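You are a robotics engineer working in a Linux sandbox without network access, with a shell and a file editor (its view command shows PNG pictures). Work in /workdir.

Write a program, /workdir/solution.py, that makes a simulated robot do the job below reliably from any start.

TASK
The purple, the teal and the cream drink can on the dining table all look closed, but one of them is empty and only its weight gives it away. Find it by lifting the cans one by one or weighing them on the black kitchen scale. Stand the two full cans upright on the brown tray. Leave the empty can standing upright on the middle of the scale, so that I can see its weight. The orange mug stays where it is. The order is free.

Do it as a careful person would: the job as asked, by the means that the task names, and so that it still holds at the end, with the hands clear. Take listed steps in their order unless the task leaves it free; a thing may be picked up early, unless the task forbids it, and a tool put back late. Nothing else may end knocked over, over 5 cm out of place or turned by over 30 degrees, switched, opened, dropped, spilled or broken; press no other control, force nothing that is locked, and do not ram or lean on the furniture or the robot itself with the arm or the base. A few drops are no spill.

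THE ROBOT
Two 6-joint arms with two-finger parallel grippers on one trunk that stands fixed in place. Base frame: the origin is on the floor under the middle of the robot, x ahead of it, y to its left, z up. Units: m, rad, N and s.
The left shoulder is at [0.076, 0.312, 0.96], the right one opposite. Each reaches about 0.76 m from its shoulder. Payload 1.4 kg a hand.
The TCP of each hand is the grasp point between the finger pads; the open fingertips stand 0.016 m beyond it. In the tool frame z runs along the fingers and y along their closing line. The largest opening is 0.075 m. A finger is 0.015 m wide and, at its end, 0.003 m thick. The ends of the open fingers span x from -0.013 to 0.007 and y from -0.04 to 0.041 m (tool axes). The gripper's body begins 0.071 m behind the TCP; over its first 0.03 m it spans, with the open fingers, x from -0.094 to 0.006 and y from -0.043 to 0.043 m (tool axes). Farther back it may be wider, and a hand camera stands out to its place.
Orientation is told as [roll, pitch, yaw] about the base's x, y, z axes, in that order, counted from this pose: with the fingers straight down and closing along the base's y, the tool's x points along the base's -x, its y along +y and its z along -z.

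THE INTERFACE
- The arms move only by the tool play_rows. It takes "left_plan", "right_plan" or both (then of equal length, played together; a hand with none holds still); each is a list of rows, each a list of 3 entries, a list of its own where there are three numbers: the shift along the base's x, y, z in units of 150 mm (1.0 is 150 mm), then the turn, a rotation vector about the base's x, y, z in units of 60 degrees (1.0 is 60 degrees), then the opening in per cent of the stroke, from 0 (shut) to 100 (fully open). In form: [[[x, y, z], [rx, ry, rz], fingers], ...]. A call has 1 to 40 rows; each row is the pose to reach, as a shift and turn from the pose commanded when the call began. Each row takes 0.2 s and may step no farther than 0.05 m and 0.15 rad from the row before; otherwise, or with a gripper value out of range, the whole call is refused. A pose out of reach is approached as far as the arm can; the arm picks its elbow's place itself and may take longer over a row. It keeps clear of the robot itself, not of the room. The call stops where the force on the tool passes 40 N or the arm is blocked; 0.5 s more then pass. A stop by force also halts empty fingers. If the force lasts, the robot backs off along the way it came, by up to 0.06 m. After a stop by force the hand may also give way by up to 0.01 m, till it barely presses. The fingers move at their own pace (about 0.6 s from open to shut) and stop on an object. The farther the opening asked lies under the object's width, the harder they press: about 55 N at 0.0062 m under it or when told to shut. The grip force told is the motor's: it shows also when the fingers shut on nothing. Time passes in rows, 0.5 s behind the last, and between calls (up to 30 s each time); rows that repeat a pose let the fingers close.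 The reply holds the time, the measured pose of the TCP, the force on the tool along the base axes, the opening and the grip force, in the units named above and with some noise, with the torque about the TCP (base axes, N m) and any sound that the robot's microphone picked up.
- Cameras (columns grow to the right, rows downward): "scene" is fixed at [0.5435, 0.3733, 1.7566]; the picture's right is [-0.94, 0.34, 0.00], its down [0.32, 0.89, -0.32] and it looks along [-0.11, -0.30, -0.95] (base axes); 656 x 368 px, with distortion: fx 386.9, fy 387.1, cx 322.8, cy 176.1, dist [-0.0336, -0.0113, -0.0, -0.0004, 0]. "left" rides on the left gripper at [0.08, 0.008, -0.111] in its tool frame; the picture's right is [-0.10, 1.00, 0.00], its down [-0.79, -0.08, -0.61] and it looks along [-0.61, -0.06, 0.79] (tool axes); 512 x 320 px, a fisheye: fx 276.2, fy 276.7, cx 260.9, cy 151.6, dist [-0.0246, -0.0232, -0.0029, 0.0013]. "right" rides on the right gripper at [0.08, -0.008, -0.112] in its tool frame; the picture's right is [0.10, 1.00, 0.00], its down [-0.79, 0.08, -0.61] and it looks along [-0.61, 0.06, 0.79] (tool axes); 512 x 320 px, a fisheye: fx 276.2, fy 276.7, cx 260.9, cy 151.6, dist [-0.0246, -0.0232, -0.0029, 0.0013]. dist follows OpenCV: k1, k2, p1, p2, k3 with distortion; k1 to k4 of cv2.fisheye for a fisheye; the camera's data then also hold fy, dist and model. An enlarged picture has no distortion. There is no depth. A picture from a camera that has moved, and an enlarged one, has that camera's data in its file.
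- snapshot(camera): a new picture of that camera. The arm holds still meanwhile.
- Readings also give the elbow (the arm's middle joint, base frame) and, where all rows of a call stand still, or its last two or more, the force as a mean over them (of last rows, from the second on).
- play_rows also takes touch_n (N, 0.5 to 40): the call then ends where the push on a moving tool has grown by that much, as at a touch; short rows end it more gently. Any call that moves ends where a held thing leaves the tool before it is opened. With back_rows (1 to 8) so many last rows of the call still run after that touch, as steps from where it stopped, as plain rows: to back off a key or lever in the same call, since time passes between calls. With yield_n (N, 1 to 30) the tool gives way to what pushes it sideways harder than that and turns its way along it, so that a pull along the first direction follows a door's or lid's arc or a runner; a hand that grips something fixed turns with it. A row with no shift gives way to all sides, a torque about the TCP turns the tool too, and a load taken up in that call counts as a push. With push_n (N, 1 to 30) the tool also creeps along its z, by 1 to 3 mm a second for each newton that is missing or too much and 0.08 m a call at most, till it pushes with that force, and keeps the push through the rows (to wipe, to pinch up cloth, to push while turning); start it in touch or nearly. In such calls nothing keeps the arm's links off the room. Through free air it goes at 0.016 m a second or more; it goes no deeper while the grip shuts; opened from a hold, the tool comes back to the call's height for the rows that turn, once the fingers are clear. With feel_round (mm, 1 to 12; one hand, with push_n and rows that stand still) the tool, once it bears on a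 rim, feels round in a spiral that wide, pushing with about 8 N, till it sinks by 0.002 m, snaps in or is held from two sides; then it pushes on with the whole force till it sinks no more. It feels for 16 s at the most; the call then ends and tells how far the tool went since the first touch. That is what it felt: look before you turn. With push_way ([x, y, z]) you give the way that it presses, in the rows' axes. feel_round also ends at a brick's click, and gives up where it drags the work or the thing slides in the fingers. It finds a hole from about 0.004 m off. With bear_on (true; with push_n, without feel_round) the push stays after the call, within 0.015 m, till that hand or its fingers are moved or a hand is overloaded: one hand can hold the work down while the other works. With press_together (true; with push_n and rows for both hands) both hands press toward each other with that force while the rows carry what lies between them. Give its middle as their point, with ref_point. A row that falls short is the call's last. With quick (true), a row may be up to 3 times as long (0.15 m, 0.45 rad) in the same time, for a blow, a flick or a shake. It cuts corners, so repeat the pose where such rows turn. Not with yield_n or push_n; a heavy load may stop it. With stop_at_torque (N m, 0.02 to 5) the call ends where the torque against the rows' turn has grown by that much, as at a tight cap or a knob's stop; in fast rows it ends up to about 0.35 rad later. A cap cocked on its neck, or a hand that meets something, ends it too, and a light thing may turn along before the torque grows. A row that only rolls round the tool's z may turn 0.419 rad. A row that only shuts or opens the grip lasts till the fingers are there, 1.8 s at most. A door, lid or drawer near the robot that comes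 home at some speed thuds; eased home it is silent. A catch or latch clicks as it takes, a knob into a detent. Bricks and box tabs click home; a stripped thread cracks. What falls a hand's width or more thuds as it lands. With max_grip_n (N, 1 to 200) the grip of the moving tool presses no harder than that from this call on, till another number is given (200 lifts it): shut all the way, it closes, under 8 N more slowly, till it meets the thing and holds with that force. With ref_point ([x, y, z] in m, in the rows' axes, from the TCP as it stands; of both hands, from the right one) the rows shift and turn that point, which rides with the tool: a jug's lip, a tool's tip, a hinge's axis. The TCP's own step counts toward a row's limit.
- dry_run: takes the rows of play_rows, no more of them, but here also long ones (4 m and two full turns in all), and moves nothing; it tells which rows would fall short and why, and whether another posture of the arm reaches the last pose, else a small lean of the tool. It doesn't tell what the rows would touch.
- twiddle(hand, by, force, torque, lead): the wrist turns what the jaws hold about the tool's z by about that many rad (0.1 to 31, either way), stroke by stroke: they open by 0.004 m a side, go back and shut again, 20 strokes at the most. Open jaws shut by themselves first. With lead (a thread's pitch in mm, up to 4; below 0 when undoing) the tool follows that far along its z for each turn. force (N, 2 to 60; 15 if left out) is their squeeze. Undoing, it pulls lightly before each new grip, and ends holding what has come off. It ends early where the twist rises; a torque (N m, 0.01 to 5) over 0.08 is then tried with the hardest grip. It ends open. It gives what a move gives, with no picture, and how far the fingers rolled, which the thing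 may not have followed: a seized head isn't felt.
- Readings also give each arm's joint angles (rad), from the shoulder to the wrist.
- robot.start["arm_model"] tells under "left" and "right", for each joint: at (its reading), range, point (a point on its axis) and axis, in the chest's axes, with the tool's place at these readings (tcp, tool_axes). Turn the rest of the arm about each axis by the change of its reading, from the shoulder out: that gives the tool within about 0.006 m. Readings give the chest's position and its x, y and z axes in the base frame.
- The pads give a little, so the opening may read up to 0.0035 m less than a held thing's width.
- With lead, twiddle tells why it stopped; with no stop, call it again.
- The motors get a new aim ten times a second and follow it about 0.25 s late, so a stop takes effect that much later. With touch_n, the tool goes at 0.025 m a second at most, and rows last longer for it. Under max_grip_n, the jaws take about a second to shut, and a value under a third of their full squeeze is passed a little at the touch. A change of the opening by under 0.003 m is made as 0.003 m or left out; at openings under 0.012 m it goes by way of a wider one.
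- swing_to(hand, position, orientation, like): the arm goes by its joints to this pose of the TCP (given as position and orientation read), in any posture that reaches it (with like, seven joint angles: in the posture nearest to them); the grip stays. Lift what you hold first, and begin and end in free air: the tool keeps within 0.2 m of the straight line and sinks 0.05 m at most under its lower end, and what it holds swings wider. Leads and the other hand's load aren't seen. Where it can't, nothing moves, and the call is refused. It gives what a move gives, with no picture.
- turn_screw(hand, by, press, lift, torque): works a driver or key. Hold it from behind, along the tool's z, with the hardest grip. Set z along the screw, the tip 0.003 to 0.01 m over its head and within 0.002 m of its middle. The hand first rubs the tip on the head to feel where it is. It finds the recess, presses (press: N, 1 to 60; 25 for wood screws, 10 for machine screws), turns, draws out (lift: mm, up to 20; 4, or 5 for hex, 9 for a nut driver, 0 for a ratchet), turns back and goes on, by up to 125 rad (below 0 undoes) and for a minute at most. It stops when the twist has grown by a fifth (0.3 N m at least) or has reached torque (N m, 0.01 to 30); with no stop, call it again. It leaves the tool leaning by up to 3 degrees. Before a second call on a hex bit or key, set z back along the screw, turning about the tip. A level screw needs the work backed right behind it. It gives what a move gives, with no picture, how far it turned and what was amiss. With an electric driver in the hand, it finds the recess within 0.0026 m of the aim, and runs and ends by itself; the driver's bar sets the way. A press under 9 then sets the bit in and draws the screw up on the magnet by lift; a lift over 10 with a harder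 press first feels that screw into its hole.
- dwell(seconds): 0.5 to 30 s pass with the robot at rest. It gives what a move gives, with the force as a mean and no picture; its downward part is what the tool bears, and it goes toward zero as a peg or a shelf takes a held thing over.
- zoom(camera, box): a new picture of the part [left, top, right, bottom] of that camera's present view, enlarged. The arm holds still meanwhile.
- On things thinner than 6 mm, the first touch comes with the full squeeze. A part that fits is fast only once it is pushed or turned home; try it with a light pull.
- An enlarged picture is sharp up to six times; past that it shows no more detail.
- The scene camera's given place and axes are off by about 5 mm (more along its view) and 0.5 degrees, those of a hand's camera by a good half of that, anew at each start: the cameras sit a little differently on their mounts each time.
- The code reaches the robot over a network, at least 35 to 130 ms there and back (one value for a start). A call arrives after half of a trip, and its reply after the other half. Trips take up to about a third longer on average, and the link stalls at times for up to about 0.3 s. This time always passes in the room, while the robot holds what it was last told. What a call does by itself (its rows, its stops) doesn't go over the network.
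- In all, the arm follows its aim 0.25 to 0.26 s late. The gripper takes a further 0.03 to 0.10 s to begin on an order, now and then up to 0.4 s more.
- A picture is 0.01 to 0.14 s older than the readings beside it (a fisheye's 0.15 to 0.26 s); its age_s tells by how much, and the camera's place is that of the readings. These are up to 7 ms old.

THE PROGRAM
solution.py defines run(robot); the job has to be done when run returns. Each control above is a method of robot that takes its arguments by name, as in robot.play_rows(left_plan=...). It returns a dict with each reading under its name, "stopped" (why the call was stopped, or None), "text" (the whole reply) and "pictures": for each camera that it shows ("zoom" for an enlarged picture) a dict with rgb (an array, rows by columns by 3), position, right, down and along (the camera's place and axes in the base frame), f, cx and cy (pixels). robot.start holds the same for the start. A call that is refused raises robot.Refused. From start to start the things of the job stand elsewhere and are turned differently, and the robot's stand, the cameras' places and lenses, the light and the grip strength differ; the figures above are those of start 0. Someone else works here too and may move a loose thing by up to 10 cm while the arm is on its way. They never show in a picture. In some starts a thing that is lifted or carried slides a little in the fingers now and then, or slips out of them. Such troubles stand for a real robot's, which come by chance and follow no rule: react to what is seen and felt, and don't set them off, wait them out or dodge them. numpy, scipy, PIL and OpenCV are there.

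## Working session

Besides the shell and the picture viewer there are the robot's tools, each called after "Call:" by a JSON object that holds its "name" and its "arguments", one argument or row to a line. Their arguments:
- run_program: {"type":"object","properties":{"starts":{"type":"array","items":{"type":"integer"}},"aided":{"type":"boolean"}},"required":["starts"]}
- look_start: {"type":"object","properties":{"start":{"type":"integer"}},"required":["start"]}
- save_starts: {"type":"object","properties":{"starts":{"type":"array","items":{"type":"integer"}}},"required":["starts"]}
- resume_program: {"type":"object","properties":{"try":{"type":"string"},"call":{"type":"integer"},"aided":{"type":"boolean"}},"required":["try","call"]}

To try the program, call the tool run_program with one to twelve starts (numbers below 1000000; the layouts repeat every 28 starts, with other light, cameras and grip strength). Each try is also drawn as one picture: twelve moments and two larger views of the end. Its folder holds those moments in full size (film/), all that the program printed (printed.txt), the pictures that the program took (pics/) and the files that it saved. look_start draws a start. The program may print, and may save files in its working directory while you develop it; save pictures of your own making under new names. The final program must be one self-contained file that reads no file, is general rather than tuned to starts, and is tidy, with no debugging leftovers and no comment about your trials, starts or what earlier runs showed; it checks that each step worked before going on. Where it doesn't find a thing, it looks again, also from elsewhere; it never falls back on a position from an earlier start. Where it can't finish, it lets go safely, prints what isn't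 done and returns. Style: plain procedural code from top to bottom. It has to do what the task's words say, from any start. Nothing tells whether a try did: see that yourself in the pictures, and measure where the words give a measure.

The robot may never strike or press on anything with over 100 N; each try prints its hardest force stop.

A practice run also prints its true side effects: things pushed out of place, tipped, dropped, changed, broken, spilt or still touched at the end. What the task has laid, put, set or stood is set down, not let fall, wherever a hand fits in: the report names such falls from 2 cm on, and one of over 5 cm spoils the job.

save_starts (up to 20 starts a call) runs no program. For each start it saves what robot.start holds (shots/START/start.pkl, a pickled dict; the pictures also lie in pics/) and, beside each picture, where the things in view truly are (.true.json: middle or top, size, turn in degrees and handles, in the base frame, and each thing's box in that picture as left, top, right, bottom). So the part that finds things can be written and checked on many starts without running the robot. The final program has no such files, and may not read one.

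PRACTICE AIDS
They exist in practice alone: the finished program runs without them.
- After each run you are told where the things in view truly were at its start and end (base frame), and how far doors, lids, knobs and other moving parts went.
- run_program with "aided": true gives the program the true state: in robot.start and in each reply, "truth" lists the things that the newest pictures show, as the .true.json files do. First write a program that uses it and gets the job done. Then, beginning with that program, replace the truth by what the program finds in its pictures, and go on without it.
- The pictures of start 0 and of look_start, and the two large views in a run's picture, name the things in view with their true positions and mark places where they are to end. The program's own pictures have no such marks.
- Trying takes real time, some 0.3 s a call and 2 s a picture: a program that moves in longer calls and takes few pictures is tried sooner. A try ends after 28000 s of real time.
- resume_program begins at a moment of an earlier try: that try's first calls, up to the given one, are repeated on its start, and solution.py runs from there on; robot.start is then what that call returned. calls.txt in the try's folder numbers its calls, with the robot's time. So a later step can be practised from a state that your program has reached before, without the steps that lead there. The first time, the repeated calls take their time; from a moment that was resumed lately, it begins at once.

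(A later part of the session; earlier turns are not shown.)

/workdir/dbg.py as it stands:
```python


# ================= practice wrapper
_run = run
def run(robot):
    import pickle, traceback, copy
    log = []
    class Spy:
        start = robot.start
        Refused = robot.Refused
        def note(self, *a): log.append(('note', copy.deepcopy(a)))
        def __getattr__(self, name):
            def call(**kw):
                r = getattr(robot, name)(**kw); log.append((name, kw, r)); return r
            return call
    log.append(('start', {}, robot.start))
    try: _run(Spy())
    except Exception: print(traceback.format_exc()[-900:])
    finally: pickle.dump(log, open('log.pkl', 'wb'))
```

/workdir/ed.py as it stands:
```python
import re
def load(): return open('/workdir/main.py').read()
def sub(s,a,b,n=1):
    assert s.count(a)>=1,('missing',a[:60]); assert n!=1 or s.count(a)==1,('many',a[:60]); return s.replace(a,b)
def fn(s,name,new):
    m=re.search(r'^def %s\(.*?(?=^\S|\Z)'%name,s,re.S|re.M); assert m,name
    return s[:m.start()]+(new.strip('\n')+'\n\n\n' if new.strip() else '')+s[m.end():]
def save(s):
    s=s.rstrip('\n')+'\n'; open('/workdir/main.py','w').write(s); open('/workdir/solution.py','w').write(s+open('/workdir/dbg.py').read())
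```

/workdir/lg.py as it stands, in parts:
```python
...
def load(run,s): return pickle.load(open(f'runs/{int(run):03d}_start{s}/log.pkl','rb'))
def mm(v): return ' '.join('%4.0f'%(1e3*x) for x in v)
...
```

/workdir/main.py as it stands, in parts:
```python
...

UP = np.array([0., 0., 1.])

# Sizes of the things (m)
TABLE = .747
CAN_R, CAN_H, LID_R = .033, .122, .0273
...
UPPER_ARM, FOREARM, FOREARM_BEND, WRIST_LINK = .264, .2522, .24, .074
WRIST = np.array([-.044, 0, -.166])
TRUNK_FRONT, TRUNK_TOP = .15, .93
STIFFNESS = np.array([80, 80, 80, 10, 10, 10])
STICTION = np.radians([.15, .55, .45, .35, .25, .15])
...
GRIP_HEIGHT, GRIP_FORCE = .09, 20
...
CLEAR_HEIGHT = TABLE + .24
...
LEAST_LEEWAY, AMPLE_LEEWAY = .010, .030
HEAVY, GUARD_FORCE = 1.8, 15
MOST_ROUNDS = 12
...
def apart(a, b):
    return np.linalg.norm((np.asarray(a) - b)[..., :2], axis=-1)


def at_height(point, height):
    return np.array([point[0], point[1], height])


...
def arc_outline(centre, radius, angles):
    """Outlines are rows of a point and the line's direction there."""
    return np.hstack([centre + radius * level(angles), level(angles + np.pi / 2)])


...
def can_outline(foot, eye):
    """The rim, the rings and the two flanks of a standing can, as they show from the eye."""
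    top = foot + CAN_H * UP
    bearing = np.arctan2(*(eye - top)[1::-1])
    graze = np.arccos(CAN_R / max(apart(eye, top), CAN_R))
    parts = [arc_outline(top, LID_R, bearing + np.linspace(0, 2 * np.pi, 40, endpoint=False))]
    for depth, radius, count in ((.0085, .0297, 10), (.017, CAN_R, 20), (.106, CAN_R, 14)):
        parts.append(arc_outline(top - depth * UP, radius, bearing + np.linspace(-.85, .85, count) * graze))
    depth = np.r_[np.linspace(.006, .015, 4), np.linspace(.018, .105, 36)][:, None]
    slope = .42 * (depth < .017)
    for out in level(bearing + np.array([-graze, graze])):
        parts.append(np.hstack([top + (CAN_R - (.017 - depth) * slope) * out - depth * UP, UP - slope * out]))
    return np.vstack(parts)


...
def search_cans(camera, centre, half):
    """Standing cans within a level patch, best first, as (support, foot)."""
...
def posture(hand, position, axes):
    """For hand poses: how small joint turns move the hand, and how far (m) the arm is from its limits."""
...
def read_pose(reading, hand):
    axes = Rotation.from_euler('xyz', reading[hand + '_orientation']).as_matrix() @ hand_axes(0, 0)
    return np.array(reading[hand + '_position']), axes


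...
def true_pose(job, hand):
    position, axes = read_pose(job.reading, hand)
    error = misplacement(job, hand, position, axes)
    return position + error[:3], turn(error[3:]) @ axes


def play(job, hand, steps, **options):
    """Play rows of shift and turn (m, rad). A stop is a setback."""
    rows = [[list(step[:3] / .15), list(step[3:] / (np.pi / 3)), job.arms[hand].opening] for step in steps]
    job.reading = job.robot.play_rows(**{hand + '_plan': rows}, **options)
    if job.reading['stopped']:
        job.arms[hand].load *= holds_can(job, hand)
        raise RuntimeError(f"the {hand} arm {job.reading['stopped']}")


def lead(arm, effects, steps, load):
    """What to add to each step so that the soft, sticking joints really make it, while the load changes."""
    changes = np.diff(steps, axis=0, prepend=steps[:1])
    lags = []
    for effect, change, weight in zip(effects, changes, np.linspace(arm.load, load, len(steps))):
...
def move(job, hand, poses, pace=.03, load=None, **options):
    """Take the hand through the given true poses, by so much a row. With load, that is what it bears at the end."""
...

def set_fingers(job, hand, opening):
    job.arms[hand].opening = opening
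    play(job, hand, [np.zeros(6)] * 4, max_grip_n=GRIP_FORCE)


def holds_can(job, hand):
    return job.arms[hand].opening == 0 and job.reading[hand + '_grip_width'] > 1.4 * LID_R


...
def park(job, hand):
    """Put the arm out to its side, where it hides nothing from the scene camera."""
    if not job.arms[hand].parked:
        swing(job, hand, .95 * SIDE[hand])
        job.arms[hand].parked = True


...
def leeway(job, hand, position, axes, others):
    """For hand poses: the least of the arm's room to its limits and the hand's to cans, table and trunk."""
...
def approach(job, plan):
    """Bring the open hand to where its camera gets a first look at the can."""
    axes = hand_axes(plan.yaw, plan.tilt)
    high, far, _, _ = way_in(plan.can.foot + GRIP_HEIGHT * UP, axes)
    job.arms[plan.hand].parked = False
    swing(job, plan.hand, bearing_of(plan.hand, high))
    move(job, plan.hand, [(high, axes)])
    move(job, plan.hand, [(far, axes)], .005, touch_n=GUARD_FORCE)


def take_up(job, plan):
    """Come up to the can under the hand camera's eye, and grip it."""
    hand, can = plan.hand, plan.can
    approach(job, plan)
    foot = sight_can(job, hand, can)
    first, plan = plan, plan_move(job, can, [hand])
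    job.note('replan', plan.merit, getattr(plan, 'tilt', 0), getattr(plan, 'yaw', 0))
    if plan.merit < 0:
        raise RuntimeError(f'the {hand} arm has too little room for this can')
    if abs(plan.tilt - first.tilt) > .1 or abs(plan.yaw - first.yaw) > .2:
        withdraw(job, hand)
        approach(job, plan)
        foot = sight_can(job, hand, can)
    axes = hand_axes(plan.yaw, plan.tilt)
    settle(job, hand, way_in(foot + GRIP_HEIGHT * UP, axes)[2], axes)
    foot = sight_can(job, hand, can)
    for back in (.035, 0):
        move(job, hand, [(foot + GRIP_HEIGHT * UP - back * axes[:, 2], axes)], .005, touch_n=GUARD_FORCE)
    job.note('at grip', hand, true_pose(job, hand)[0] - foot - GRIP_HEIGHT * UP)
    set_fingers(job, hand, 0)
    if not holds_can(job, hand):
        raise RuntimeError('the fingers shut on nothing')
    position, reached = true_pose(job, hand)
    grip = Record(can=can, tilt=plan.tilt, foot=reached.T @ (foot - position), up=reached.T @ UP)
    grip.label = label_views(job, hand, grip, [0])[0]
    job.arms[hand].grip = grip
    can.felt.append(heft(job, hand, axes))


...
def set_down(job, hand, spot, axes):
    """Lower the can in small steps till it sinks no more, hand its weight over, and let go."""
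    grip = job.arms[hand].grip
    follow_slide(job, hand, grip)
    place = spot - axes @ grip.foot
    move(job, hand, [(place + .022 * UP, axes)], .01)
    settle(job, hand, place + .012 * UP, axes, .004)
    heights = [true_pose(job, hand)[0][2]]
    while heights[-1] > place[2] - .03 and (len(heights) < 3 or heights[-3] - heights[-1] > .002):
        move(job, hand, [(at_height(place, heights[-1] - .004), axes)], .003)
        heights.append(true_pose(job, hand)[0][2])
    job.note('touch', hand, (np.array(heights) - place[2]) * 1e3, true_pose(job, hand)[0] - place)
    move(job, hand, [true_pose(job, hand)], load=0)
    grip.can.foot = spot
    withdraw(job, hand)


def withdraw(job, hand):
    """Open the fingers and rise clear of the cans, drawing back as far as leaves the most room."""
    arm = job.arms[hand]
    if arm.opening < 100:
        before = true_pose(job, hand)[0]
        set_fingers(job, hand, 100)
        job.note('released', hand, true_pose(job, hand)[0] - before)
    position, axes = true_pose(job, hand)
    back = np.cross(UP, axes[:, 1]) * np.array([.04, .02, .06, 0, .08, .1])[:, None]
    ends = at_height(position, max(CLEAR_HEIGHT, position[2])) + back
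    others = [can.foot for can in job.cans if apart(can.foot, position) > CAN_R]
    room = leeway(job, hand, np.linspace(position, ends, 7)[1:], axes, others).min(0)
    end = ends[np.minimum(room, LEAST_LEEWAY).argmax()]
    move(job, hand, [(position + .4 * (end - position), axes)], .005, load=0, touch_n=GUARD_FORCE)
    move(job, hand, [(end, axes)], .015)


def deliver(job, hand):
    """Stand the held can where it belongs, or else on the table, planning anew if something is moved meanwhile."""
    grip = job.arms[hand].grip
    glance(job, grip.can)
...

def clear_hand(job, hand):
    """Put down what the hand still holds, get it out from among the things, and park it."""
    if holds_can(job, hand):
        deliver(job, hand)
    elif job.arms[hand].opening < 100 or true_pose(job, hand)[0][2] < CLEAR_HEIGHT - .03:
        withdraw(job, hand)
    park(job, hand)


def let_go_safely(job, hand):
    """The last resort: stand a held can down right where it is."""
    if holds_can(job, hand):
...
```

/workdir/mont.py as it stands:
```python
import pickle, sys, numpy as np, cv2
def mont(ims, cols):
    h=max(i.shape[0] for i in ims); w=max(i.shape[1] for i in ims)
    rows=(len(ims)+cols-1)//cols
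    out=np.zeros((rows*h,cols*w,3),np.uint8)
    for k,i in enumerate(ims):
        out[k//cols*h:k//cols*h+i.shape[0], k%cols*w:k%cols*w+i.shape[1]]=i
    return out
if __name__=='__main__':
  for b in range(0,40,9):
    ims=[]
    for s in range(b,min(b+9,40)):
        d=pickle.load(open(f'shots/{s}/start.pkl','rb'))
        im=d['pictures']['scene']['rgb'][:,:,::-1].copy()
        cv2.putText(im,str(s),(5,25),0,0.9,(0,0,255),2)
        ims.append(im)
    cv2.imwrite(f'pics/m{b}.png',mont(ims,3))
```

View /workdir/runs/008_start8/film.png

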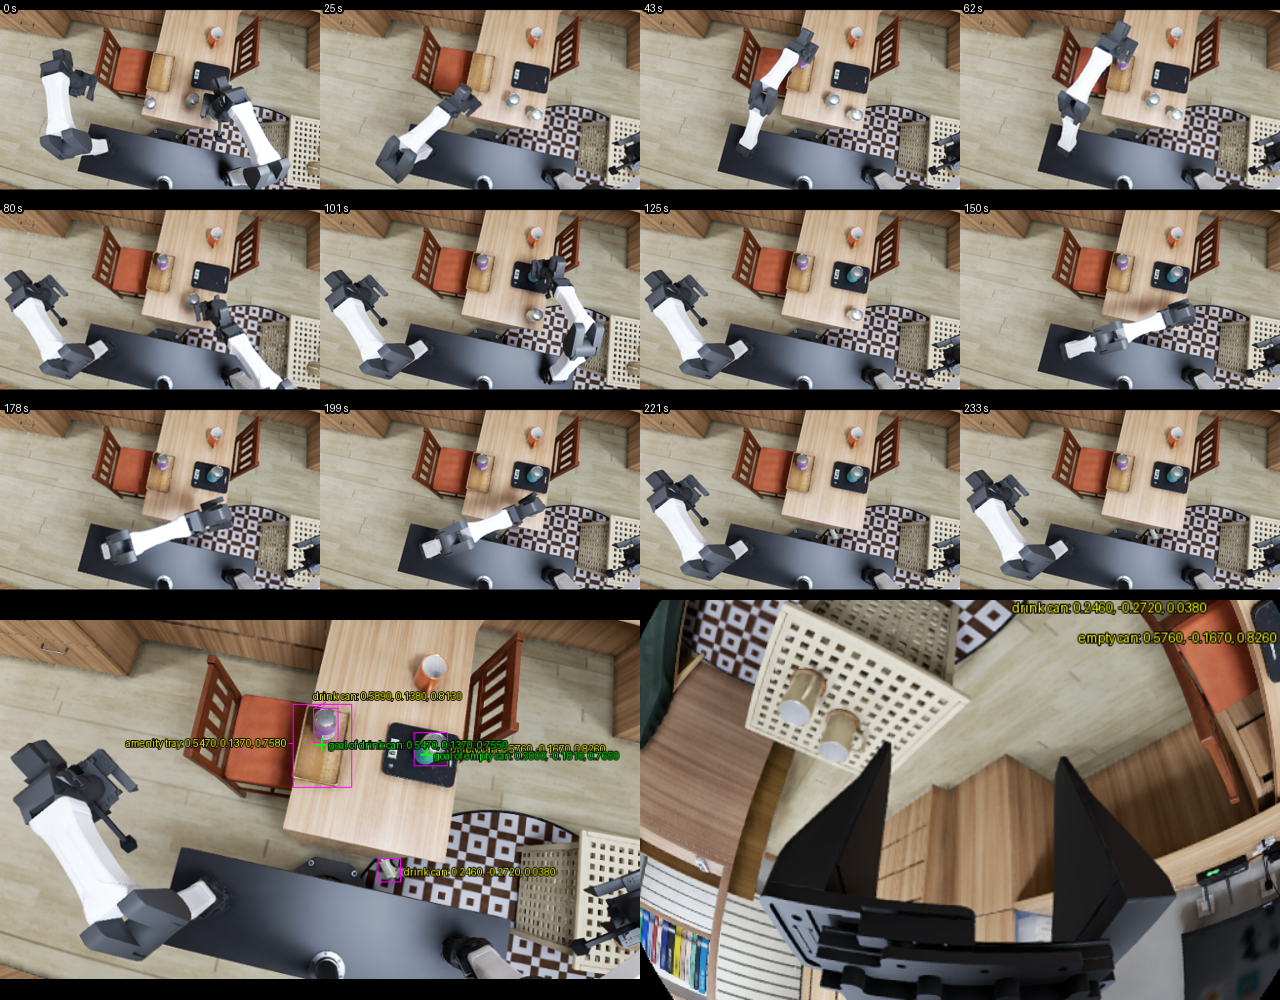

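```bash
cd /workdir && cat > calls.py <<'EOF'
import sys
from lg import *
def calls(L): return [e for e in L if e[0]!='note']
if __name__=='__main__':
    run,s,a,b=sys.argv[1:5]; C=calls(load(run,s))
    for n in range(int(a),int(b)+1):
        e=C[n]; r=e[2]; kw=e[1]
        h='left' if 'left_plan' in kw else 'right' if 'right_plan' in kw else None
        t='%d %s t=%.1f'%(n,e[0],r.get('time_s',-1))
        if h:
            P=kw[h+'_plan']; t+=' %s %d rows to %s f%d -> %s F%s w%.4f gf%.0f %s'%(h,len(P),mm(np.array(P[-1][0])*.15),P[-1][2],np.array(r[h+'_position']),r[h+'_force'],r[h+'_grip_width'],r[h+'_gripper_force'],(r['stopped'] or '')[:40])
            if 'sound' in r['text'] or 'heard' in r['text']: t+=' '+[l for l in r['text'].split('\n') if 'sound' in l or 'heard' in l][0][:80]
        else: t+=' '+kw.get('camera','')+' w %.4f %.4f'%(r.get('left_grip_width',0),r.get('right_grip_width',0))
        if len(sys.argv)>5: t+=' '+' '.join('%s'%np.array(x['centre']) for x in r.get('truth',[]) if x['name'].endswith(' can'))
        print(t)
EOF
python calls.py 8 8 105 114 t; python calls.py 8 8 133 145 t; python - <<'EOF'
from calls import *
C=calls(load(8,8)); print(C[139][2]['text'][:1500]); print(C[139][2].keys())
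EOF
```

```text
105 play_rows t=146.9 left 4 rows to    0    0    0 f0 -> [ 0.348 -0.22   0.848] F[-2.3, 4.5, 0.6] w0.0653 gf17  [0.589 0.138 0.813] [ 0.352 -0.206  0.808] [ 0.576 -0.167  0.826]
106 snapshot t=-1.0 left w 0.0000 0.0000 [0.589 0.138 0.813] [ 0.352 -0.206  0.808] [ 0.576 -0.167  0.826]
107 play_rows t=148.5 left 5 rows to    5   -9   48 f0 -> [ 0.345 -0.214  0.85 ] F[2.3, -3.2, -5.5] w0.0653 gf17  [0.589 0.138 0.813] [ 0.349 -0.199  0.809] [ 0.576 -0.167  0.826]
108 play_rows t=150.3 left 6 rows to    2   -4   35 f0 -> [ 0.347 -0.218  0.883] F[0.7, 0.0, -7.6] w0.0650 gf16  [0.589 0.138 0.813] [ 0.351 -0.204  0.837] [ 0.576 -0.167  0.826]
109 snapshot t=-1.0 scene w 0.0000 0.0000 [0.589 0.138 0.813] [ 0.351 -0.204  0.837] [ 0.576 -0.167  0.826]
110 play_rows t=152.8 left 1 rows to   -2    3    0 f0 -> [ 0.353 -0.228  0.917] F[-0.6, 0.7, 1.0] w0.0521 gf0 stopped in row 1 (left hand): the held t [0.589 0.138 0.813] [ 0.353 -0.207  0.808] [ 0.576 -0.167  0.826]
111 snapshot t=-1.0 scene w 0.0000 0.0000 [0.589 0.138 0.813] [ 0.353 -0.207  0.808] [ 0.576 -0.167  0.826]
112 play_rows t=154.7 left 2 rows to    5   -9  -36 f0 -> [ 0.352 -0.228  0.916] F[0.3, 0.1, 0.8] w0.0233 gf0 stopped in row 1 (left hand): the held t [0.589 0.138 0.813] [ 0.353 -0.207  0.808] [ 0.576 -0.167  0.826]
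113 play_rows t=156.5 left 4 rows to    0    0    0 f100 -> [ 0.353 -0.227  0.916] F[0.5, -0.6, 0.2] w0.0747 gf0  [0.589 0.138 0.813] [ 0.353 -0.207  0.808] [ 0.576 -0.167  0.826]
114 play_rows t=158.9 left 8 rows to   -9   18   37 f100 -> [ 0.344 -0.213  0.947] F[4.3, -7.9, 0.2] w0.0747 gf0  [0.589 0.138 0.813] [ 0.353 -0.207  0.808] [ 0.576 -0.167  0.826]
133 snapshot t=-1.0 left w 0.0000 0.0000 [0.589 0.138 0.813] [ 0.353 -0.207  0.808] [ 0.576 -0.167  0.826]
134 play_rows t=192.2 left 5 rows to    5   -9   48 f0 -> [ 0.345 -0.214  0.851] F[-0.9, 2.1, -7.3] w0.0650 gf16  [0.589 0.138 0.813] [ 0.348 -0.199  0.809] [ 0.576 -0.167  0.826]
135 play_rows t=194.0 left 6 rows to    2   -5   36 f0 -> [ 0.349 -0.22   0.884] F[0.7, -0.6, -6.0] w0.0650 gf17  [0.589 0.138 0.813] [ 0.352 -0.206  0.841] [ 0.576 -0.167  0.826]
136 snapshot t=-1.0 scene w 0.0000 0.0000 [0.589 0.138 0.813] [ 0.352 -0.206  0.841] [ 0.576 -0.167  0.826]
137 play_rows t=195.8 left 1 rows to   -0    1    6 f0 -> [ 0.349 -0.22   0.891] F[1.5, -2.6, -7.0] w0.0650 gf17  [0.589 0.138 0.813] [ 0.352 -0.207  0.848] [ 0.576 -0.167  0.826]
138 snapshot t=-1.0 left w 0.0000 0.0000 [0.589 0.138 0.813] [ 0.352 -0.207  0.848] [ 0.576 -0.167  0.826]
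139 play_rows t=198.8 left 10 rows to   52  146  -13 f0 -> [ 0.382 -0.155  0.915] F[-3.8, 5.4, -1.5] w0.0384 gf0 stopped in row 6 (left hand): the held t [0.589 0.138 0.813] [ 0.365 -0.175  0.808] [ 0.576 -0.167  0.826]
140 snapshot t=-1.0 scene w 0.0000 0.0000 [0.589 0.138 0.813] [ 0.365 -0.175  0.808] [ 0.576 -0.167  0.826]
141 play_rows t=200.9 left 2 rows to    7   -8  -33 f0 -> [ 0.389 -0.166  0.891] F[-4.4, 7.3, -0.8] w0.0000 gf5  [0.589 0.138 0.813] [ 0.365 -0.175  0.808] [ 0.576 -0.167  0.826]
142 play_rows t=202.7 left 4 rows to    0    0    0 f100 -> [ 0.398 -0.166  0.898] F[-0.1, 0.0, 2.0] w0.0749 gf0  [0.589 0.138 0.813] [ 0.359 -0.186  0.811] [ 0.576 -0.167  0.826]
143 play_rows t=205.3 left 9 rows to  -26   29   11 f100 -> [ 0.367 -0.135  0.894] F[0.5, -0.1, -1.5] w0.0750 gf0  [0.589 0.138 0.813] [ 0.337 -0.176  0.813] [ 0.576 -0.167  0.826]
144 play_rows t=207.3 left 7 rows to    4   -3  107 f100 -> [ 0.366 -0.136  0.992] F[-1.3, 3.4, -3.8] w0.0750 gf0  heard: thud, thud [0.589 0.138 0.813] [ 0.246 -0.272  0.038] [ 0.576 -0.167  0.826]
145 play_rows t=209.7 left 9 rows to -138  202   29 f100 -> [0.23  0.062 1.031] F[1.1, -3.2, 2.6] w0.0750 gf0  [0.589 0.138 0.813] [ 0.246 -0.272  0.038] [ 0.576 -0.167  0.826]
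time_s: 198.8
left_position: [0.3815, -0.1549, 0.9153]
left_orientation: [-0.011, -0.92, -0.78]
left_force: [-3.8, 5.4, -1.5]
left_wrist_torque: [-0.07, -0.04, 0.06]
left_grip_width: 0.0384
left_gripper_force: 0.1
left_joint angles: [0.993, 0.552, 0.0, 1.618, 0.063, 1.73, 0.131]
left_elbow: [0.1459, 0.1672, 1.1851]
right_position: [0.2242, -0.5318, 1.0374]
right_orientation: [-0.021, -0.426, -0.928]
right_force: [-0.5, 1.2, -0.4]
right_wrist_torque: [-0.01, -0.03, 0.02]
right_grip_width: 0.075
right_gripper_force: 0.1
right_joint angles: [-0.944, -0.157, 0.0, 1.754, 1.119, 1.585, -0.014]
right_elbow: [0.0469, -0.283, 1.2211]
left joints allow a turn about the tool's z of: [2.094, -1.92]
chest position: [-0.0, 0.0, 0.9602]
chest axes: [[1.0, 0.0, 0.0], [0.0, 1.0, 0.0], [0.0, 0.0, 1.0]]
stopped in row 6 (left hand): the held thing left the tool; the commanded pose is now the measured one
dict_keys(['stopped', 'text', 'time_s', 'left_position', 'left_orientation', 'left_force', 'left_wrist_torque', 'left_grip_width', 'left_gripper_force', 'left_joint angles', 'left_elbow', 'right_position', 'right_orientation', 'right_force', 'right_wrist_torque', 'right_grip_width', 'right_gripper_force', 'right_joint angles', 'right_elbow', "left joints allow a turn about the tool's z of", 'chest position', 'chest axes', 'stopped in row 6 (left hand)', 'truth', 'pictures'])
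```

```bash
cd /workdir && python calls.py 8 7 34 46; python lg.py 8 7 touch plans spot replan heft;  python lg.py 8 9 touch plans spot replan heft; python calls.py 8 9 40 54
```

```text
34 play_rows t=50.1 left 3 rows to    0    0  -10 f0 -> [0.765 0.115 0.847] F[0.9, -0.3, -2.1] w0.0654 gf17 
35 play_rows t=51.1 left 2 rows to    0   -0   -4 f0 -> [0.765 0.115 0.841] F[-3.1, 0.8, -0.9] w0.0654 gf17 
36 play_rows t=52.0 left 2 rows to    0   -1   -4 f0 -> [0.766 0.115 0.84 ] F[-1.0, 0.8, -0.3] w0.0654 gf17 
37 play_rows t=53.0 left 2 rows to   -0   -1   -4 f0 -> [0.766 0.115 0.839] F[3.5, -1.0, -3.4] w0.0654 gf18 
38 play_rows t=54.0 left 2 rows to   -0   -1   -3 f0 -> [0.766 0.114 0.838] F[-5.2, 2.2, -1.3] w0.0654 gf17 
39 play_rows t=55.5 left 5 rows to  -16    4  -52 f0 -> [0.766 0.115 0.836] F[-1.1, 0.6, 3.5] w0.0654 gf17 
40 play_rows t=57.1 left 4 rows to    0    0    0 f100 -> [0.765 0.115 0.831] F[-1.2, 0.1, 2.6] w0.0750 gf0 
41 play_rows t=58.7 left 13 rows to  -14    7   68 f100 -> [0.76  0.116 0.824] F[-4.0, 1.0, 0.2] w0.0750 gf0 stopped in row 3 (left hand): the force 
42 play_rows t=59.8 left 13 rows to  -15    7   62 f100 -> [0.76  0.116 0.823] F[-5.4, 0.5, 1.0] w0.0750 gf0 stopped in row 3 (left hand): the force 
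43 play_rows t=61.1 left 13 rows to  -15    7   62 f100 -> [0.762 0.115 0.83 ] F[-5.1, 0.8, 0.5] w0.0750 gf0 stopped in row 3 (left hand): the force 
44 play_rows t=62.3 left 13 rows to  -15    6   59 f100 -> [0.76  0.116 0.827] F[2.6, -0.3, -0.4] w0.0750 gf0 stopped in row 3 (left hand): the force 
45 play_rows t=63.5 left 13 rows to  -15    7   60 f100 -> [0.758 0.115 0.826] F[-2.9, 1.2, 1.7] w0.0750 gf0 stopped in row 3 (left hand): the force 
46 play_rows t=64.9 left 13 rows to  -15    7   60 f100 -> [0.76  0.116 0.83 ] F[-5.1, 1.3, 0.6] w0.0750 gf0 stopped in row 4 (left hand): the force 
9 plans left 0.755 t70 y-30 m16 | left 0.755 t65 y-0 m12 | left 0.755 t70 y-32 m16
14 replan 0.015 1.309 -0.521
21 heft left W 3.33 F[3.6, -0.9, -5.5] w 0.0654 at   -8    2    7
22 heft left W 3.83 F[-0.5, -1.0, -5.7] w 0.0654 at    1    1   36
23 spot [0.761 0.123 0.755] 0.018 [3.825]
38 touch [12.1  6.1  5.1  3.7  3.3]     1   -1    3
9 plans left 0.755 t60 y-55 m11 | left 0.747 t30 y-52 m16 | left 0.755 t65 y-3 m16
14 replan 0.011 1.047 -0.959
21 heft left W 2.95 F[-1.0, -1.4, -6.8] w 0.0657 at   -7    3   16
22 heft left W 3.31 F[4.0, -1.5, -5.6] w 0.0657 at    1    1   36
23 spot [0.731 0.151 0.755] 0.011 [3.308]
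39 touch [13.1 10.1  9.1  9.2]     2   -0    9
58 plans right 0.765 t45 y53 m31 | left 0.755 t60 y-3 m6
63 replan 0.031 0.785 0.917
70 heft right W 0.18 F[0.0, 0.2, -2.6] w 0.0636 at    4    5   27
71 heft right W 0.17 F[-1.4, -1.3, -3.9] w 0.0636 at   -0   -1   37
72 spot [ 0.586 -0.128  0.765] 0.032 [0.168]
87 touch [11.7  7.3  3.1  1.2  1.2]     2    0    1
98 plans left 0.755 t60 y-43 m7
103 replan 0.007 1.134 -0.755
110 heft left W 2.90 F[0.0, -0.9, -6.7] w 0.0652 at   -6    6    6
111 heft left W 3.43 F[-0.2, -0.4, -6.1] w 0.0652 at   -1    1   34
112 spot [0.67  0.105 0.755] 0.007 [3.434]
127 touch [10.5  6.3  3.   1.2  1.2]     1   -1    1
138 plans 
40 play_rows t=61.5 left 5 rows to  -17    4  -36 f0 -> [0.73  0.154 0.825] F[-0.8, 0.4, 3.0] w0.0653 gf18 
41 play_rows t=63.1 left 4 rows to    0    0    0 f100 -> [0.73  0.154 0.824] F[-0.3, 0.7, 0.8] w0.0750 gf0 
42 play_rows t=64.5 left 12 rows to  -16    4   56 f100 -> [0.725 0.155 0.817] F[-3.4, 0.1, 0.4] w0.0750 gf0 stopped in row 3 (left hand): the force 
43 play_rows t=65.7 left 12 rows to  -15    3   57 f100 -> [0.725 0.155 0.821] F[-2.3, 0.0, -0.4] w0.0750 gf0 stopped in row 3 (left hand): the force 
44 play_rows t=67.2 left 12 rows to  -15    4   55 f100 -> [0.724 0.155 0.823] F[-3.7, 1.5, 0.8] w0.0750 gf0 stopped in row 4 (left hand): the force 
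45 play_rows t=68.7 left 12 rows to  -15    4   54 f100 -> [0.723 0.155 0.825] F[-4.3, 1.2, 0.0] w0.0750 gf0 stopped in row 4 (left hand): the force 
46 play_rows t=70.2 left 12 rows to  -15    4   54 f100 -> [0.723 0.154 0.831] F[5.9, -0.4, 0.6] w0.0750 gf0 stopped in row 5 (left hand): the force 
47 play_rows t=71.6 left 11 rows to  -15    4   51 f100 -> [0.721 0.156 0.831] F[-2.2, -0.5, 0.0] w0.0750 gf0 stopped in row 4 (left hand): the force 
48 play_rows t=73.1 left 11 rows to  -15    3   51 f100 -> [0.722 0.155 0.838] F[-4.1, 1.4, 0.7] w0.0750 gf0 stopped in row 4 (left hand): the force 
49 play_rows t=74.5 left 11 rows to  -15    4   48 f100 -> [0.719 0.155 0.834] F[-2.7, 0.1, 0.3] w0.0750 gf0 stopped in row 4 (left hand): the force 
50 play_rows t=75.9 left 11 rows to  -15    3   50 f100 -> [0.718 0.156 0.838] F[5.5, -1.7, -0.3] w0.0750 gf0 stopped in row 4 (left hand): the force 
51 play_rows t=78.7 left 11 rows to  -15    3   48 f100 -> [0.704 0.158 0.876] F[11.2, -2.8, -2.0] w0.0750 gf0 
52 play_rows t=80.5 left 6 rows to  -20    5   90 f100 -> [0.684 0.164 0.961] F[8.0, -1.9, -1.2] w0.0750 gf0 
53 play_rows t=83.5 left 12 rows to -347   78   48 f100 -> [0.34  0.241 1.02 ] F[4.1, -0.3, 2.6] w0.0750 gf0 
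54 play_rows t=87.1 left 15 rows to -102  285   -4 f100 -> [0.234 0.526 1.016] F[-1.4, -3.1, -2.5] w0.0750 gf0 
```

```bash
cd /workdir && python lg.py 8 3 can box setback | cut -c1-100 | sed -n '30,75p'; python - <<'EOF'
from calls import *
from main import *
from mont import mont
C=calls(load(8,3))
Z=[(n,e) for n,e in enumerate(C) if e[0]=='zoom']
ims=[cv2.resize(e[2]['pictures']['zoom']['rgb'],(400,330))[...,::-1] for n,e in Z if 130<n<150][:6]
print([n for n,e in Z if 130<n<150])
cv2.imwrite('pics/z3.png',mont(ims,3))
EOF
```

```text
100 can 0.00 0.87 [ 0.628 -0.122  0.765]
101 can 0.00 0.86 [ 0.471 -0.116  0.747]
116 box 0.90 [ 0.628 -0.108] 90 stays 0.95
116 box 0.81 [0.66  0.154] 0 stays 0.87
124 box 0.90 [ 0.628 -0.108] 90 stays 0.95
124 box 0.50 [0.658 0.154] 0 stays 0.57
140 box 0.90 [ 0.628 -0.108] 90 stays 0.95
140 box 0.72 [0.66  0.154] 0 stays 0.85
141 can 0.00 0.72 [0.697 0.157 0.755]
142 can 0.00 0.86 [ 0.628 -0.117  0.765]
143 can 0.00 0.25 [0.605 0.154 0.755]
144 can 0.00 0.46 [ 0.62  -0.247  0.747]
145 can 0.00 0.33 [ 0.637 -0.337  0.747]
146 can 0.00 0.32 [ 0.867 -0.075  0.747]
147 can 0.00 0.06 [ 0.68  -0.005  0.765]
149 can 0.00 0.05 [0.605 0.154 0.755]
150 can 0.00 0.46 [ 0.62  -0.245  0.747]
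151 can 0.00 0.32 [ 0.639 -0.354  0.747]
153 can 0.00 0.25 [0.605 0.154 0.755]
154 can 0.00 0.46 [ 0.62  -0.246  0.747]
155 can 0.00 0.33 [ 0.871 -0.09   0.747]
156 can 0.00 0.09 [ 0.682 -0.007  0.765]
158 can 0.00 0.06 [0.605 0.154 0.755]
159 can 0.00 0.33 [ 0.637 -0.336  0.747]
160 can 0.00 0.33 [ 0.861 -0.078  0.747]
162 can 0.00 0.25 [0.605 0.154 0.755]
163 can 0.00 0.12 [ 0.629 -0.275  0.747]
164 can 0.00 0.08 [ 0.682 -0.006  0.765]
164 setback only 2 standing cans were found beside the scale and the tray
165 box 0.90 [ 0.628 -0.108] 90 stays 0.95
165 box 0.73 [0.66  0.154] 0 stays 0.85
166 can 0.00 0.71 [0.697 0.157 0.755]
167 can 0.00 0.86 [ 0.628 -0.117  0.765]
168 can 0.00 0.06 [0.605 0.154 0.755]
169 can 0.00 0.46 [ 0.621 -0.246  0.747]
170 can 0.00 0.34 [ 0.637 -0.336  0.747]
171 can 0.00 0.32 [ 0.861 -0.083  0.747]
172 can 0.00 0.06 [ 0.68  -0.005  0.765]
174 can 0.00 0.26 [0.605 0.154 0.755]
175 can 0.00 0.47 [ 0.621 -0.245  0.747]
176 can 0.00 0.33 [ 0.637 -0.336  0.747]
178 can 0.00 0.06 [0.605 0.154 0.755]
179 can 0.00 0.47 [ 0.621 -0.245  0.747]
180 can 0.00 0.08 [ 0.682 -0.007  0.765]
181 can 0.00 0.32 [ 0.861 -0.078  0.747]
183 can 0.00 0.24 [0.605 0.154 0.755]
[141, 142, 143, 144, 145, 146, 147, 148, 149]
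```

View /workdir/pics/z3.png

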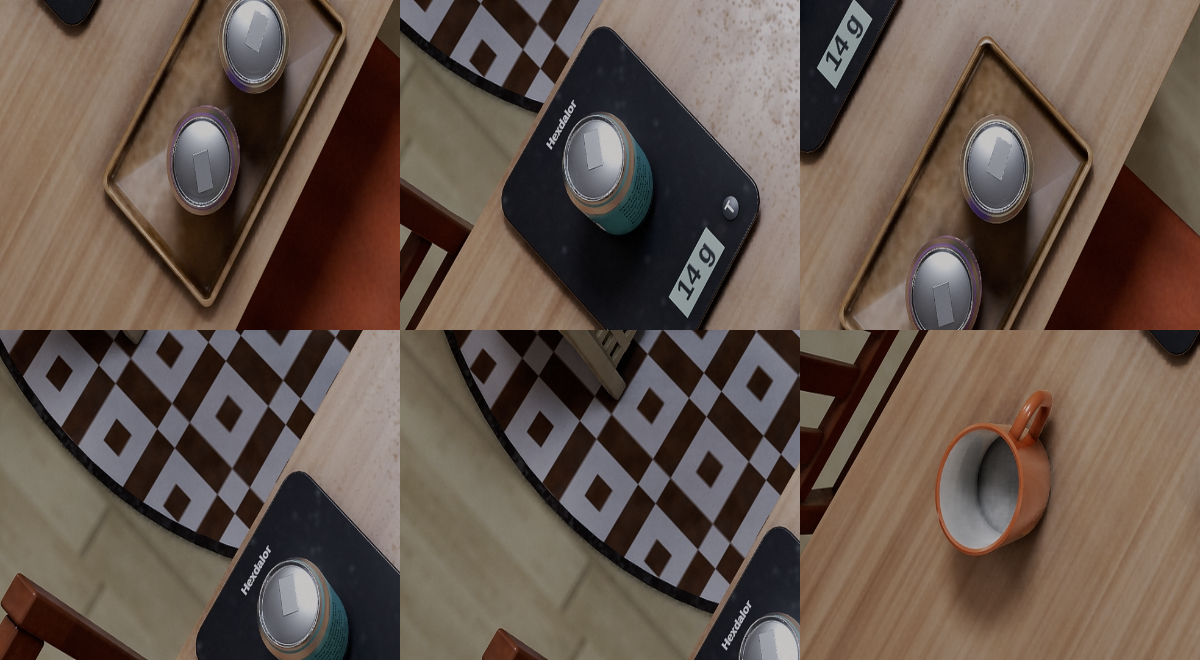

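```bash
cd /workdir && cat > e2.py <<'EOF'
from ed import *
s=load()
s=sub(s,'''    parts = [arc_outline(top, LID_R, bearing + np.linspace(0, 2 * np.pi, 40, endpoint=False))]
''','''    if apart(eye, top) < STEEP * (eye - top)[2]:
        angles = np.linspace(0, 2 * np.pi, 82, endpoint=False)
        return np.vstack([arc_outline(top, LID_R, angles), arc_outline(top - .017 * UP, CAN_R, angles)])
    parts = [arc_outline(top, LID_R, bearing + np.linspace(0, 2 * np.pi, 40, endpoint=False))]
''')
s=sub(s,"UP = np.array([0., 0., 1.])\n","UP = np.array([0., 0., 1.])\nSTEEP = .15\n")
save(s)
EOF
python e2.py; cat > ang.py <<'EOF'
from lg import *
import main,glob
from main import *
rows=[]
for d in sorted(glob.glob('runs/008_*')):
    run,s=d[5:8],d.split('start')[1]; L=load(run,s); seen=[]
    for k,e in enumerate(L):
        if e[0]=='note' and e[1][0]=='can':
            foot=e[1][3]; z=L[k-1][2]; 
            if any(apart(foot,f)<.01 for f in seen): continue
            seen.append(foot)
            cam=z['pictures']['zoom']; centre=foot+CAN_H/2*UP
            gain = min(1., np.linalg.norm(centre - cam['position']) / cam['f'] / .0013)
            cam=dict(cam, rgb=cv2.resize(cam['rgb'], None, fx=gain, fy=gain, interpolation=cv2.INTER_AREA), f=cam['f'] * gain, cx=(cam['cx'] + .5) * gain - .5, cy=(cam['cy'] + .5) * gain - .5)
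            T=[x for x in z['truth'] if x['name'].endswith(' can') and apart(x['centre'],foot)<.03]
            o=[]
            for main.STEEP in(0,9):
                f=search_cans(cam,foot,(.015,.015)); o.append(f[0] if f else (0,foot))
            top=foot+CAN_H*UP
            rows.append((bool(T),apart(cam['position'],top)/(cam['position']-top)[2],s,o[0][0],o[1][0],1e3*apart(o[0][1],o[1][1])))
for r in sorted(rows): print('%d %.2f s%s %.2f %.2f d%.1f'%r,end=' | ')
EOF
python ang.py
```

```text
0 0.20 s3 0.06 0.25 d0.5 | 0 0.23 s8 0.32 0.21 d0.5 | 0 0.26 s8 0.23 0.16 d0.6 | 0 0.27 s8 0.32 0.33 d5.4 | 0 0.29 s8 0.23 0.34 d0.7 | 0 0.33 s8 0.00 0.00 d0.0 | 0 0.37 s3 0.32 0.49 d16.6 | 0 0.37 s3 0.32 0.37 d1.6 | 0 0.39 s3 0.33 0.38 d0.6 | 0 0.39 s6 0.34 0.44 d11.0 | 0 0.45 s3 0.46 0.33 d2.6 | 0 0.47 s8 0.24 0.23 d0.6 | 0 0.48 s3 0.12 0.22 d17.5 | 0 0.49 s8 0.27 0.30 d15.4 | 0 0.51 s14 0.43 0.30 d9.9 | 0 0.52 s8 0.33 0.21 d0.3 | 0 0.55 s3 0.33 0.30 d0.6 | 0 0.57 s3 0.32 0.21 d0.5 | 0 0.69 s6 0.46 0.40 d1.3 | 0 0.72 s8 0.45 0.39 d1.1 | 0 0.73 s8 0.46 0.40 d9.5 | 1 0.03 s3 0.25 0.77 d1.8 | 1 0.05 s9 0.83 0.86 d1.3 | 1 0.07 s14 0.81 0.86 d0.6 | 1 0.07 s3 0.69 0.88 d0.4 | 1 0.12 s6 0.70 0.90 d0.2 | 1 0.14 s9 0.81 0.89 d0.4 | 1 0.15 s14 0.80 0.93 d0.4 | 1 0.17 s8 0.75 0.89 d0.2 | 1 0.21 s6 0.75 0.87 d0.5 | 1 0.23 s3 0.79 0.88 d0.2 | 1 0.24 s14 0.75 0.90 d0.2 | 1 0.26 s14 0.85 0.93 d0.3 | 1 0.27 s7 0.85 0.93 d0.3 | 1 0.28 s8 0.84 0.91 d0.2 | 1 0.29 s9 0.82 0.88 d0.4 | 1 0.30 s9 0.79 0.84 d0.3 | 1 0.30 s3 0.83 0.89 d0.3 | 1 0.30 s3 0.84 0.90 d0.4 | 1 0.31 s14 0.85 0.90 d0.1 | 1 0.32 s3 0.87 0.92 d0.2 | 1 0.34 s7 0.85 0.90 d0.2 | 1 0.36 s3 0.86 0.90 d0.2 | 1 0.36 s8 0.73 0.89 d0.1 | 1 0.37 s9 0.88 0.91 d0.4 | 1 0.37 s14 0.87 0.92 d0.3 | 1 0.37 s6 0.87 0.92 d0.4 | 1 0.39 s9 0.88 0.92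 d0.4 | 1 0.44 s8 0.87 0.91 d0.2 | 1 0.45 s6 0.86 0.92 d0.3 | 1 0.46 s6 0.82 0.83 d0.1 | 1 0.49 s7 0.85 0.89 d0.3 | 1 0.52 s8 0.84 0.85 d0.0 | 1 0.54 s6 0.88 0.89 d0.2 | 1 0.54 s6 0.85 0.89 d0.3 | 
```

```bash
cd /workdir && cat > gd.py <<'EOF'
from calls import *
from main import *
import glob
rows=[]
for d in sorted(glob.glob('runs/008_*')):
    C=calls(load(d[5:8],d.split('start')[1]))
    for n,e in enumerate(C):
        if e[0]=='play_rows' and 'touch_n' in e[1]:
            h='left' if 'left_plan' in e[1] else 'right'
            J,lee=posture(h,*read_pose(e[2],h))
            g=np.linalg.norm(np.abs(np.linalg.inv(J.T)[:3])@(STICTION*STIFFNESS))
            rows.append((g,lee,bool(e[2]['stopped']),e[1][h+'_plan'][-1][0][2]>0.05))
rows=np.array(rows); rows=rows[rows[:,0].argsort()]
for lo,hi in((0,4),(4,5),(5,6),(6,7),(7,8),(8,10),(10,12),(12,15),(15,20),(20,99)):
    m=(rows[:,0]>=lo)&(rows[:,0]<hi); print(lo,hi,m.sum(),'up',rows[m,3].sum(),'stopped',rows[m,2].sum(),'leeway',rows[m,1].mean() if m.any() else 0)
EOF
python gd.py
```

```text
0 4 0 up 0.0 stopped 0.0 leeway 0
4 5 0 up 0.0 stopped 0.0 leeway 0
5 6 0 up 0.0 stopped 0.0 leeway 0
6 7 32 up 1.0 stopped 0.0 leeway 0.14192986885622036
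7 8 17 up 5.0 stopped 0.0 leeway 0.10642158696169945
8 10 17 up 7.0 stopped 0.0 leeway 0.05782287268735379
10 12 14 up 14.0 stopped 9.0 leeway 0.03857589945767646
12 15 22 up 22.0 stopped 22.0 leeway 0.026927723279607938
15 20 0 up 0.0 stopped 0.0 leeway 0
20 99 0 up 0.0 stopped 0.0 leeway 0
```

```bash
cd /workdir && cat > e3.py <<'EOF'
from ed import *
s=load()
s=sub(s,"STEEP = .15\n","")
s=sub(s,"< STEEP * (eye - top)[2]:","< .2 * (eye - top)[2]:")
s=sub(s,'"""The rim, the rings and the two flanks of a standing can, as they show from the eye."""','"""The rim, the rings and the two flanks of a standing can, as they show from the eye. From above, no flanks."""')
s=fn(s,'play','''
def play(job, hand, steps, **options):
    """Play rows of shift and turn (m, rad). A stop is a setback."""
    arm = job.arms[hand]
    rows = [[list(step[:3] / .15), list(step[3:] / (np.pi / 3)), arm.opening] for step in steps]
    job.reading = job.robot.play_rows(**{hand + '_plan': rows}, **options)
    stop = job.reading['stopped'] or ''
    if arm.grip and ('left the tool' in stop or not is_gripping(job, hand)):
        arm.grip, arm.load = None, 0.
        raise RuntimeError('the can slipped out of the fingers')
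    if stop:
        raise RuntimeError(f'the {hand} arm {stop}')
''')
s=fn(s,'holds_can','''
def is_gripping(job, hand):
    return job.reading[hand + '_grip_width'] > 1.4 * LID_R and job.reading[hand + '_gripper_force'] > GRIP_FORCE / 4
''')
s=sub(s,'''def set_fingers(job''','''def creep(job, hand, position, axes):
    """Move slowly near the cans, and stop at a push that the joints' friction can't account for."""
    effect = posture(hand, position, axes)[0]
    friction = np.linalg.norm(np.abs(np.linalg.pinv(effect.T)[:3]) @ (STICTION * STIFFNESS))
    move(job, hand, [(position, axes)], .005, touch_n=float(np.clip(2.2 * friction, 15, 40)))


def set_fingers(job''')
s=sub(s,"    move(job, plan.hand, [(far, axes)], .005, touch_n=GUARD_FORCE)","    creep(job, plan.hand, far, axes)")
s=sub(s,"        move(job, hand, [(foot + GRIP_HEIGHT * UP - back * axes[:, 2], axes)], .005, touch_n=GUARD_FORCE)","        creep(job, hand, foot + GRIP_HEIGHT * UP - back * axes[:, 2], axes)")
s=sub(s,"HEAVY, GUARD_FORCE = 1.8, 15","HEAVY = 1.8")
s=sub(s,"    if not holds_can(job, hand):\n        raise RuntimeError('the fingers shut on nothing')","    if not is_gripping(job, hand):\n        raise RuntimeError('the fingers shut on nothing')")
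s=sub(s,"""        if not holds_can(job, hand):
            raise RuntimeError('the can slipped out of the fingers')
""","")
s=sub(s,'''    grip.can.foot = spot
    withdraw(job, hand)
''','''    grip.can.foot, job.arms[hand].grip = spot, None
    set_fingers(job, hand, 100)
    withdraw(job, hand)
''')
s=fn(s,'withdraw','''
def withdraw(job, hand):
    """Rise clear of the cans with the open hand, drawing back as far as leaves the most room."""
    position, axes = true_pose(job, hand)
    back = np.cross(UP, axes[:, 1]) * np.array([.04, .02, .06, 0, .08, .1])[:, None]
    ends = at_height(position, max(CLEAR_HEIGHT, position[2])) + back
    others = [can.foot for can in job.cans if apart(can.foot, position) > CAN_R]
    room = leeway(job, hand, np.linspace(position, ends, 7)[1:], axes, others).min(0)
    end = ends[np.minimum(room, LEAST_LEEWAY).argmax()]
    move(job, hand, [(position + .4 * (end - position), axes)], .005)
    move(job, hand, [(end, axes)], .015)


def get_off(job, hand):
    """With the can lost: halt the closing fingers, rise straight up off it, and only then open them."""
    job.arms[hand].opening = min(100, 100 * (job.reading[hand + '_grip_width'] + .01) / STROKE)
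    position, axes = true_pose(job, hand)
    move(job, hand, [(at_height(position, max(position[2] + .01, CLEAR_HEIGHT - .04)), axes)], .01)
    set_fingers(job, hand, 100)
''')
s=fn(s,'clear_hand','''
def clear_hand(job, hand):
    """Put down what the hand still holds, get it out from among the things, and park it."""
    if job.arms[hand].grip:
        deliver(job, hand)
    if job.arms[hand].opening < 100:
        get_off(job, hand)
    if true_pose(job, hand)[0][2] < CLEAR_HEIGHT - .03:
        withdraw(job, hand)
    park(job, hand)
''')
s=sub(s,"    if holds_can(job, hand):\n        position, axes","    if job.arms[hand].grip:\n        position, axes")
s=sub(s,"WRIST = np.array([-.044, 0, -.166])","WRIST, STROKE = np.array([-.044, 0, -.166]), .075")
save(s)
EOF
python e3.py; grep -n "holds_can\|GUARD" main.py; python -c "import main"
```

```text
(no output)
```

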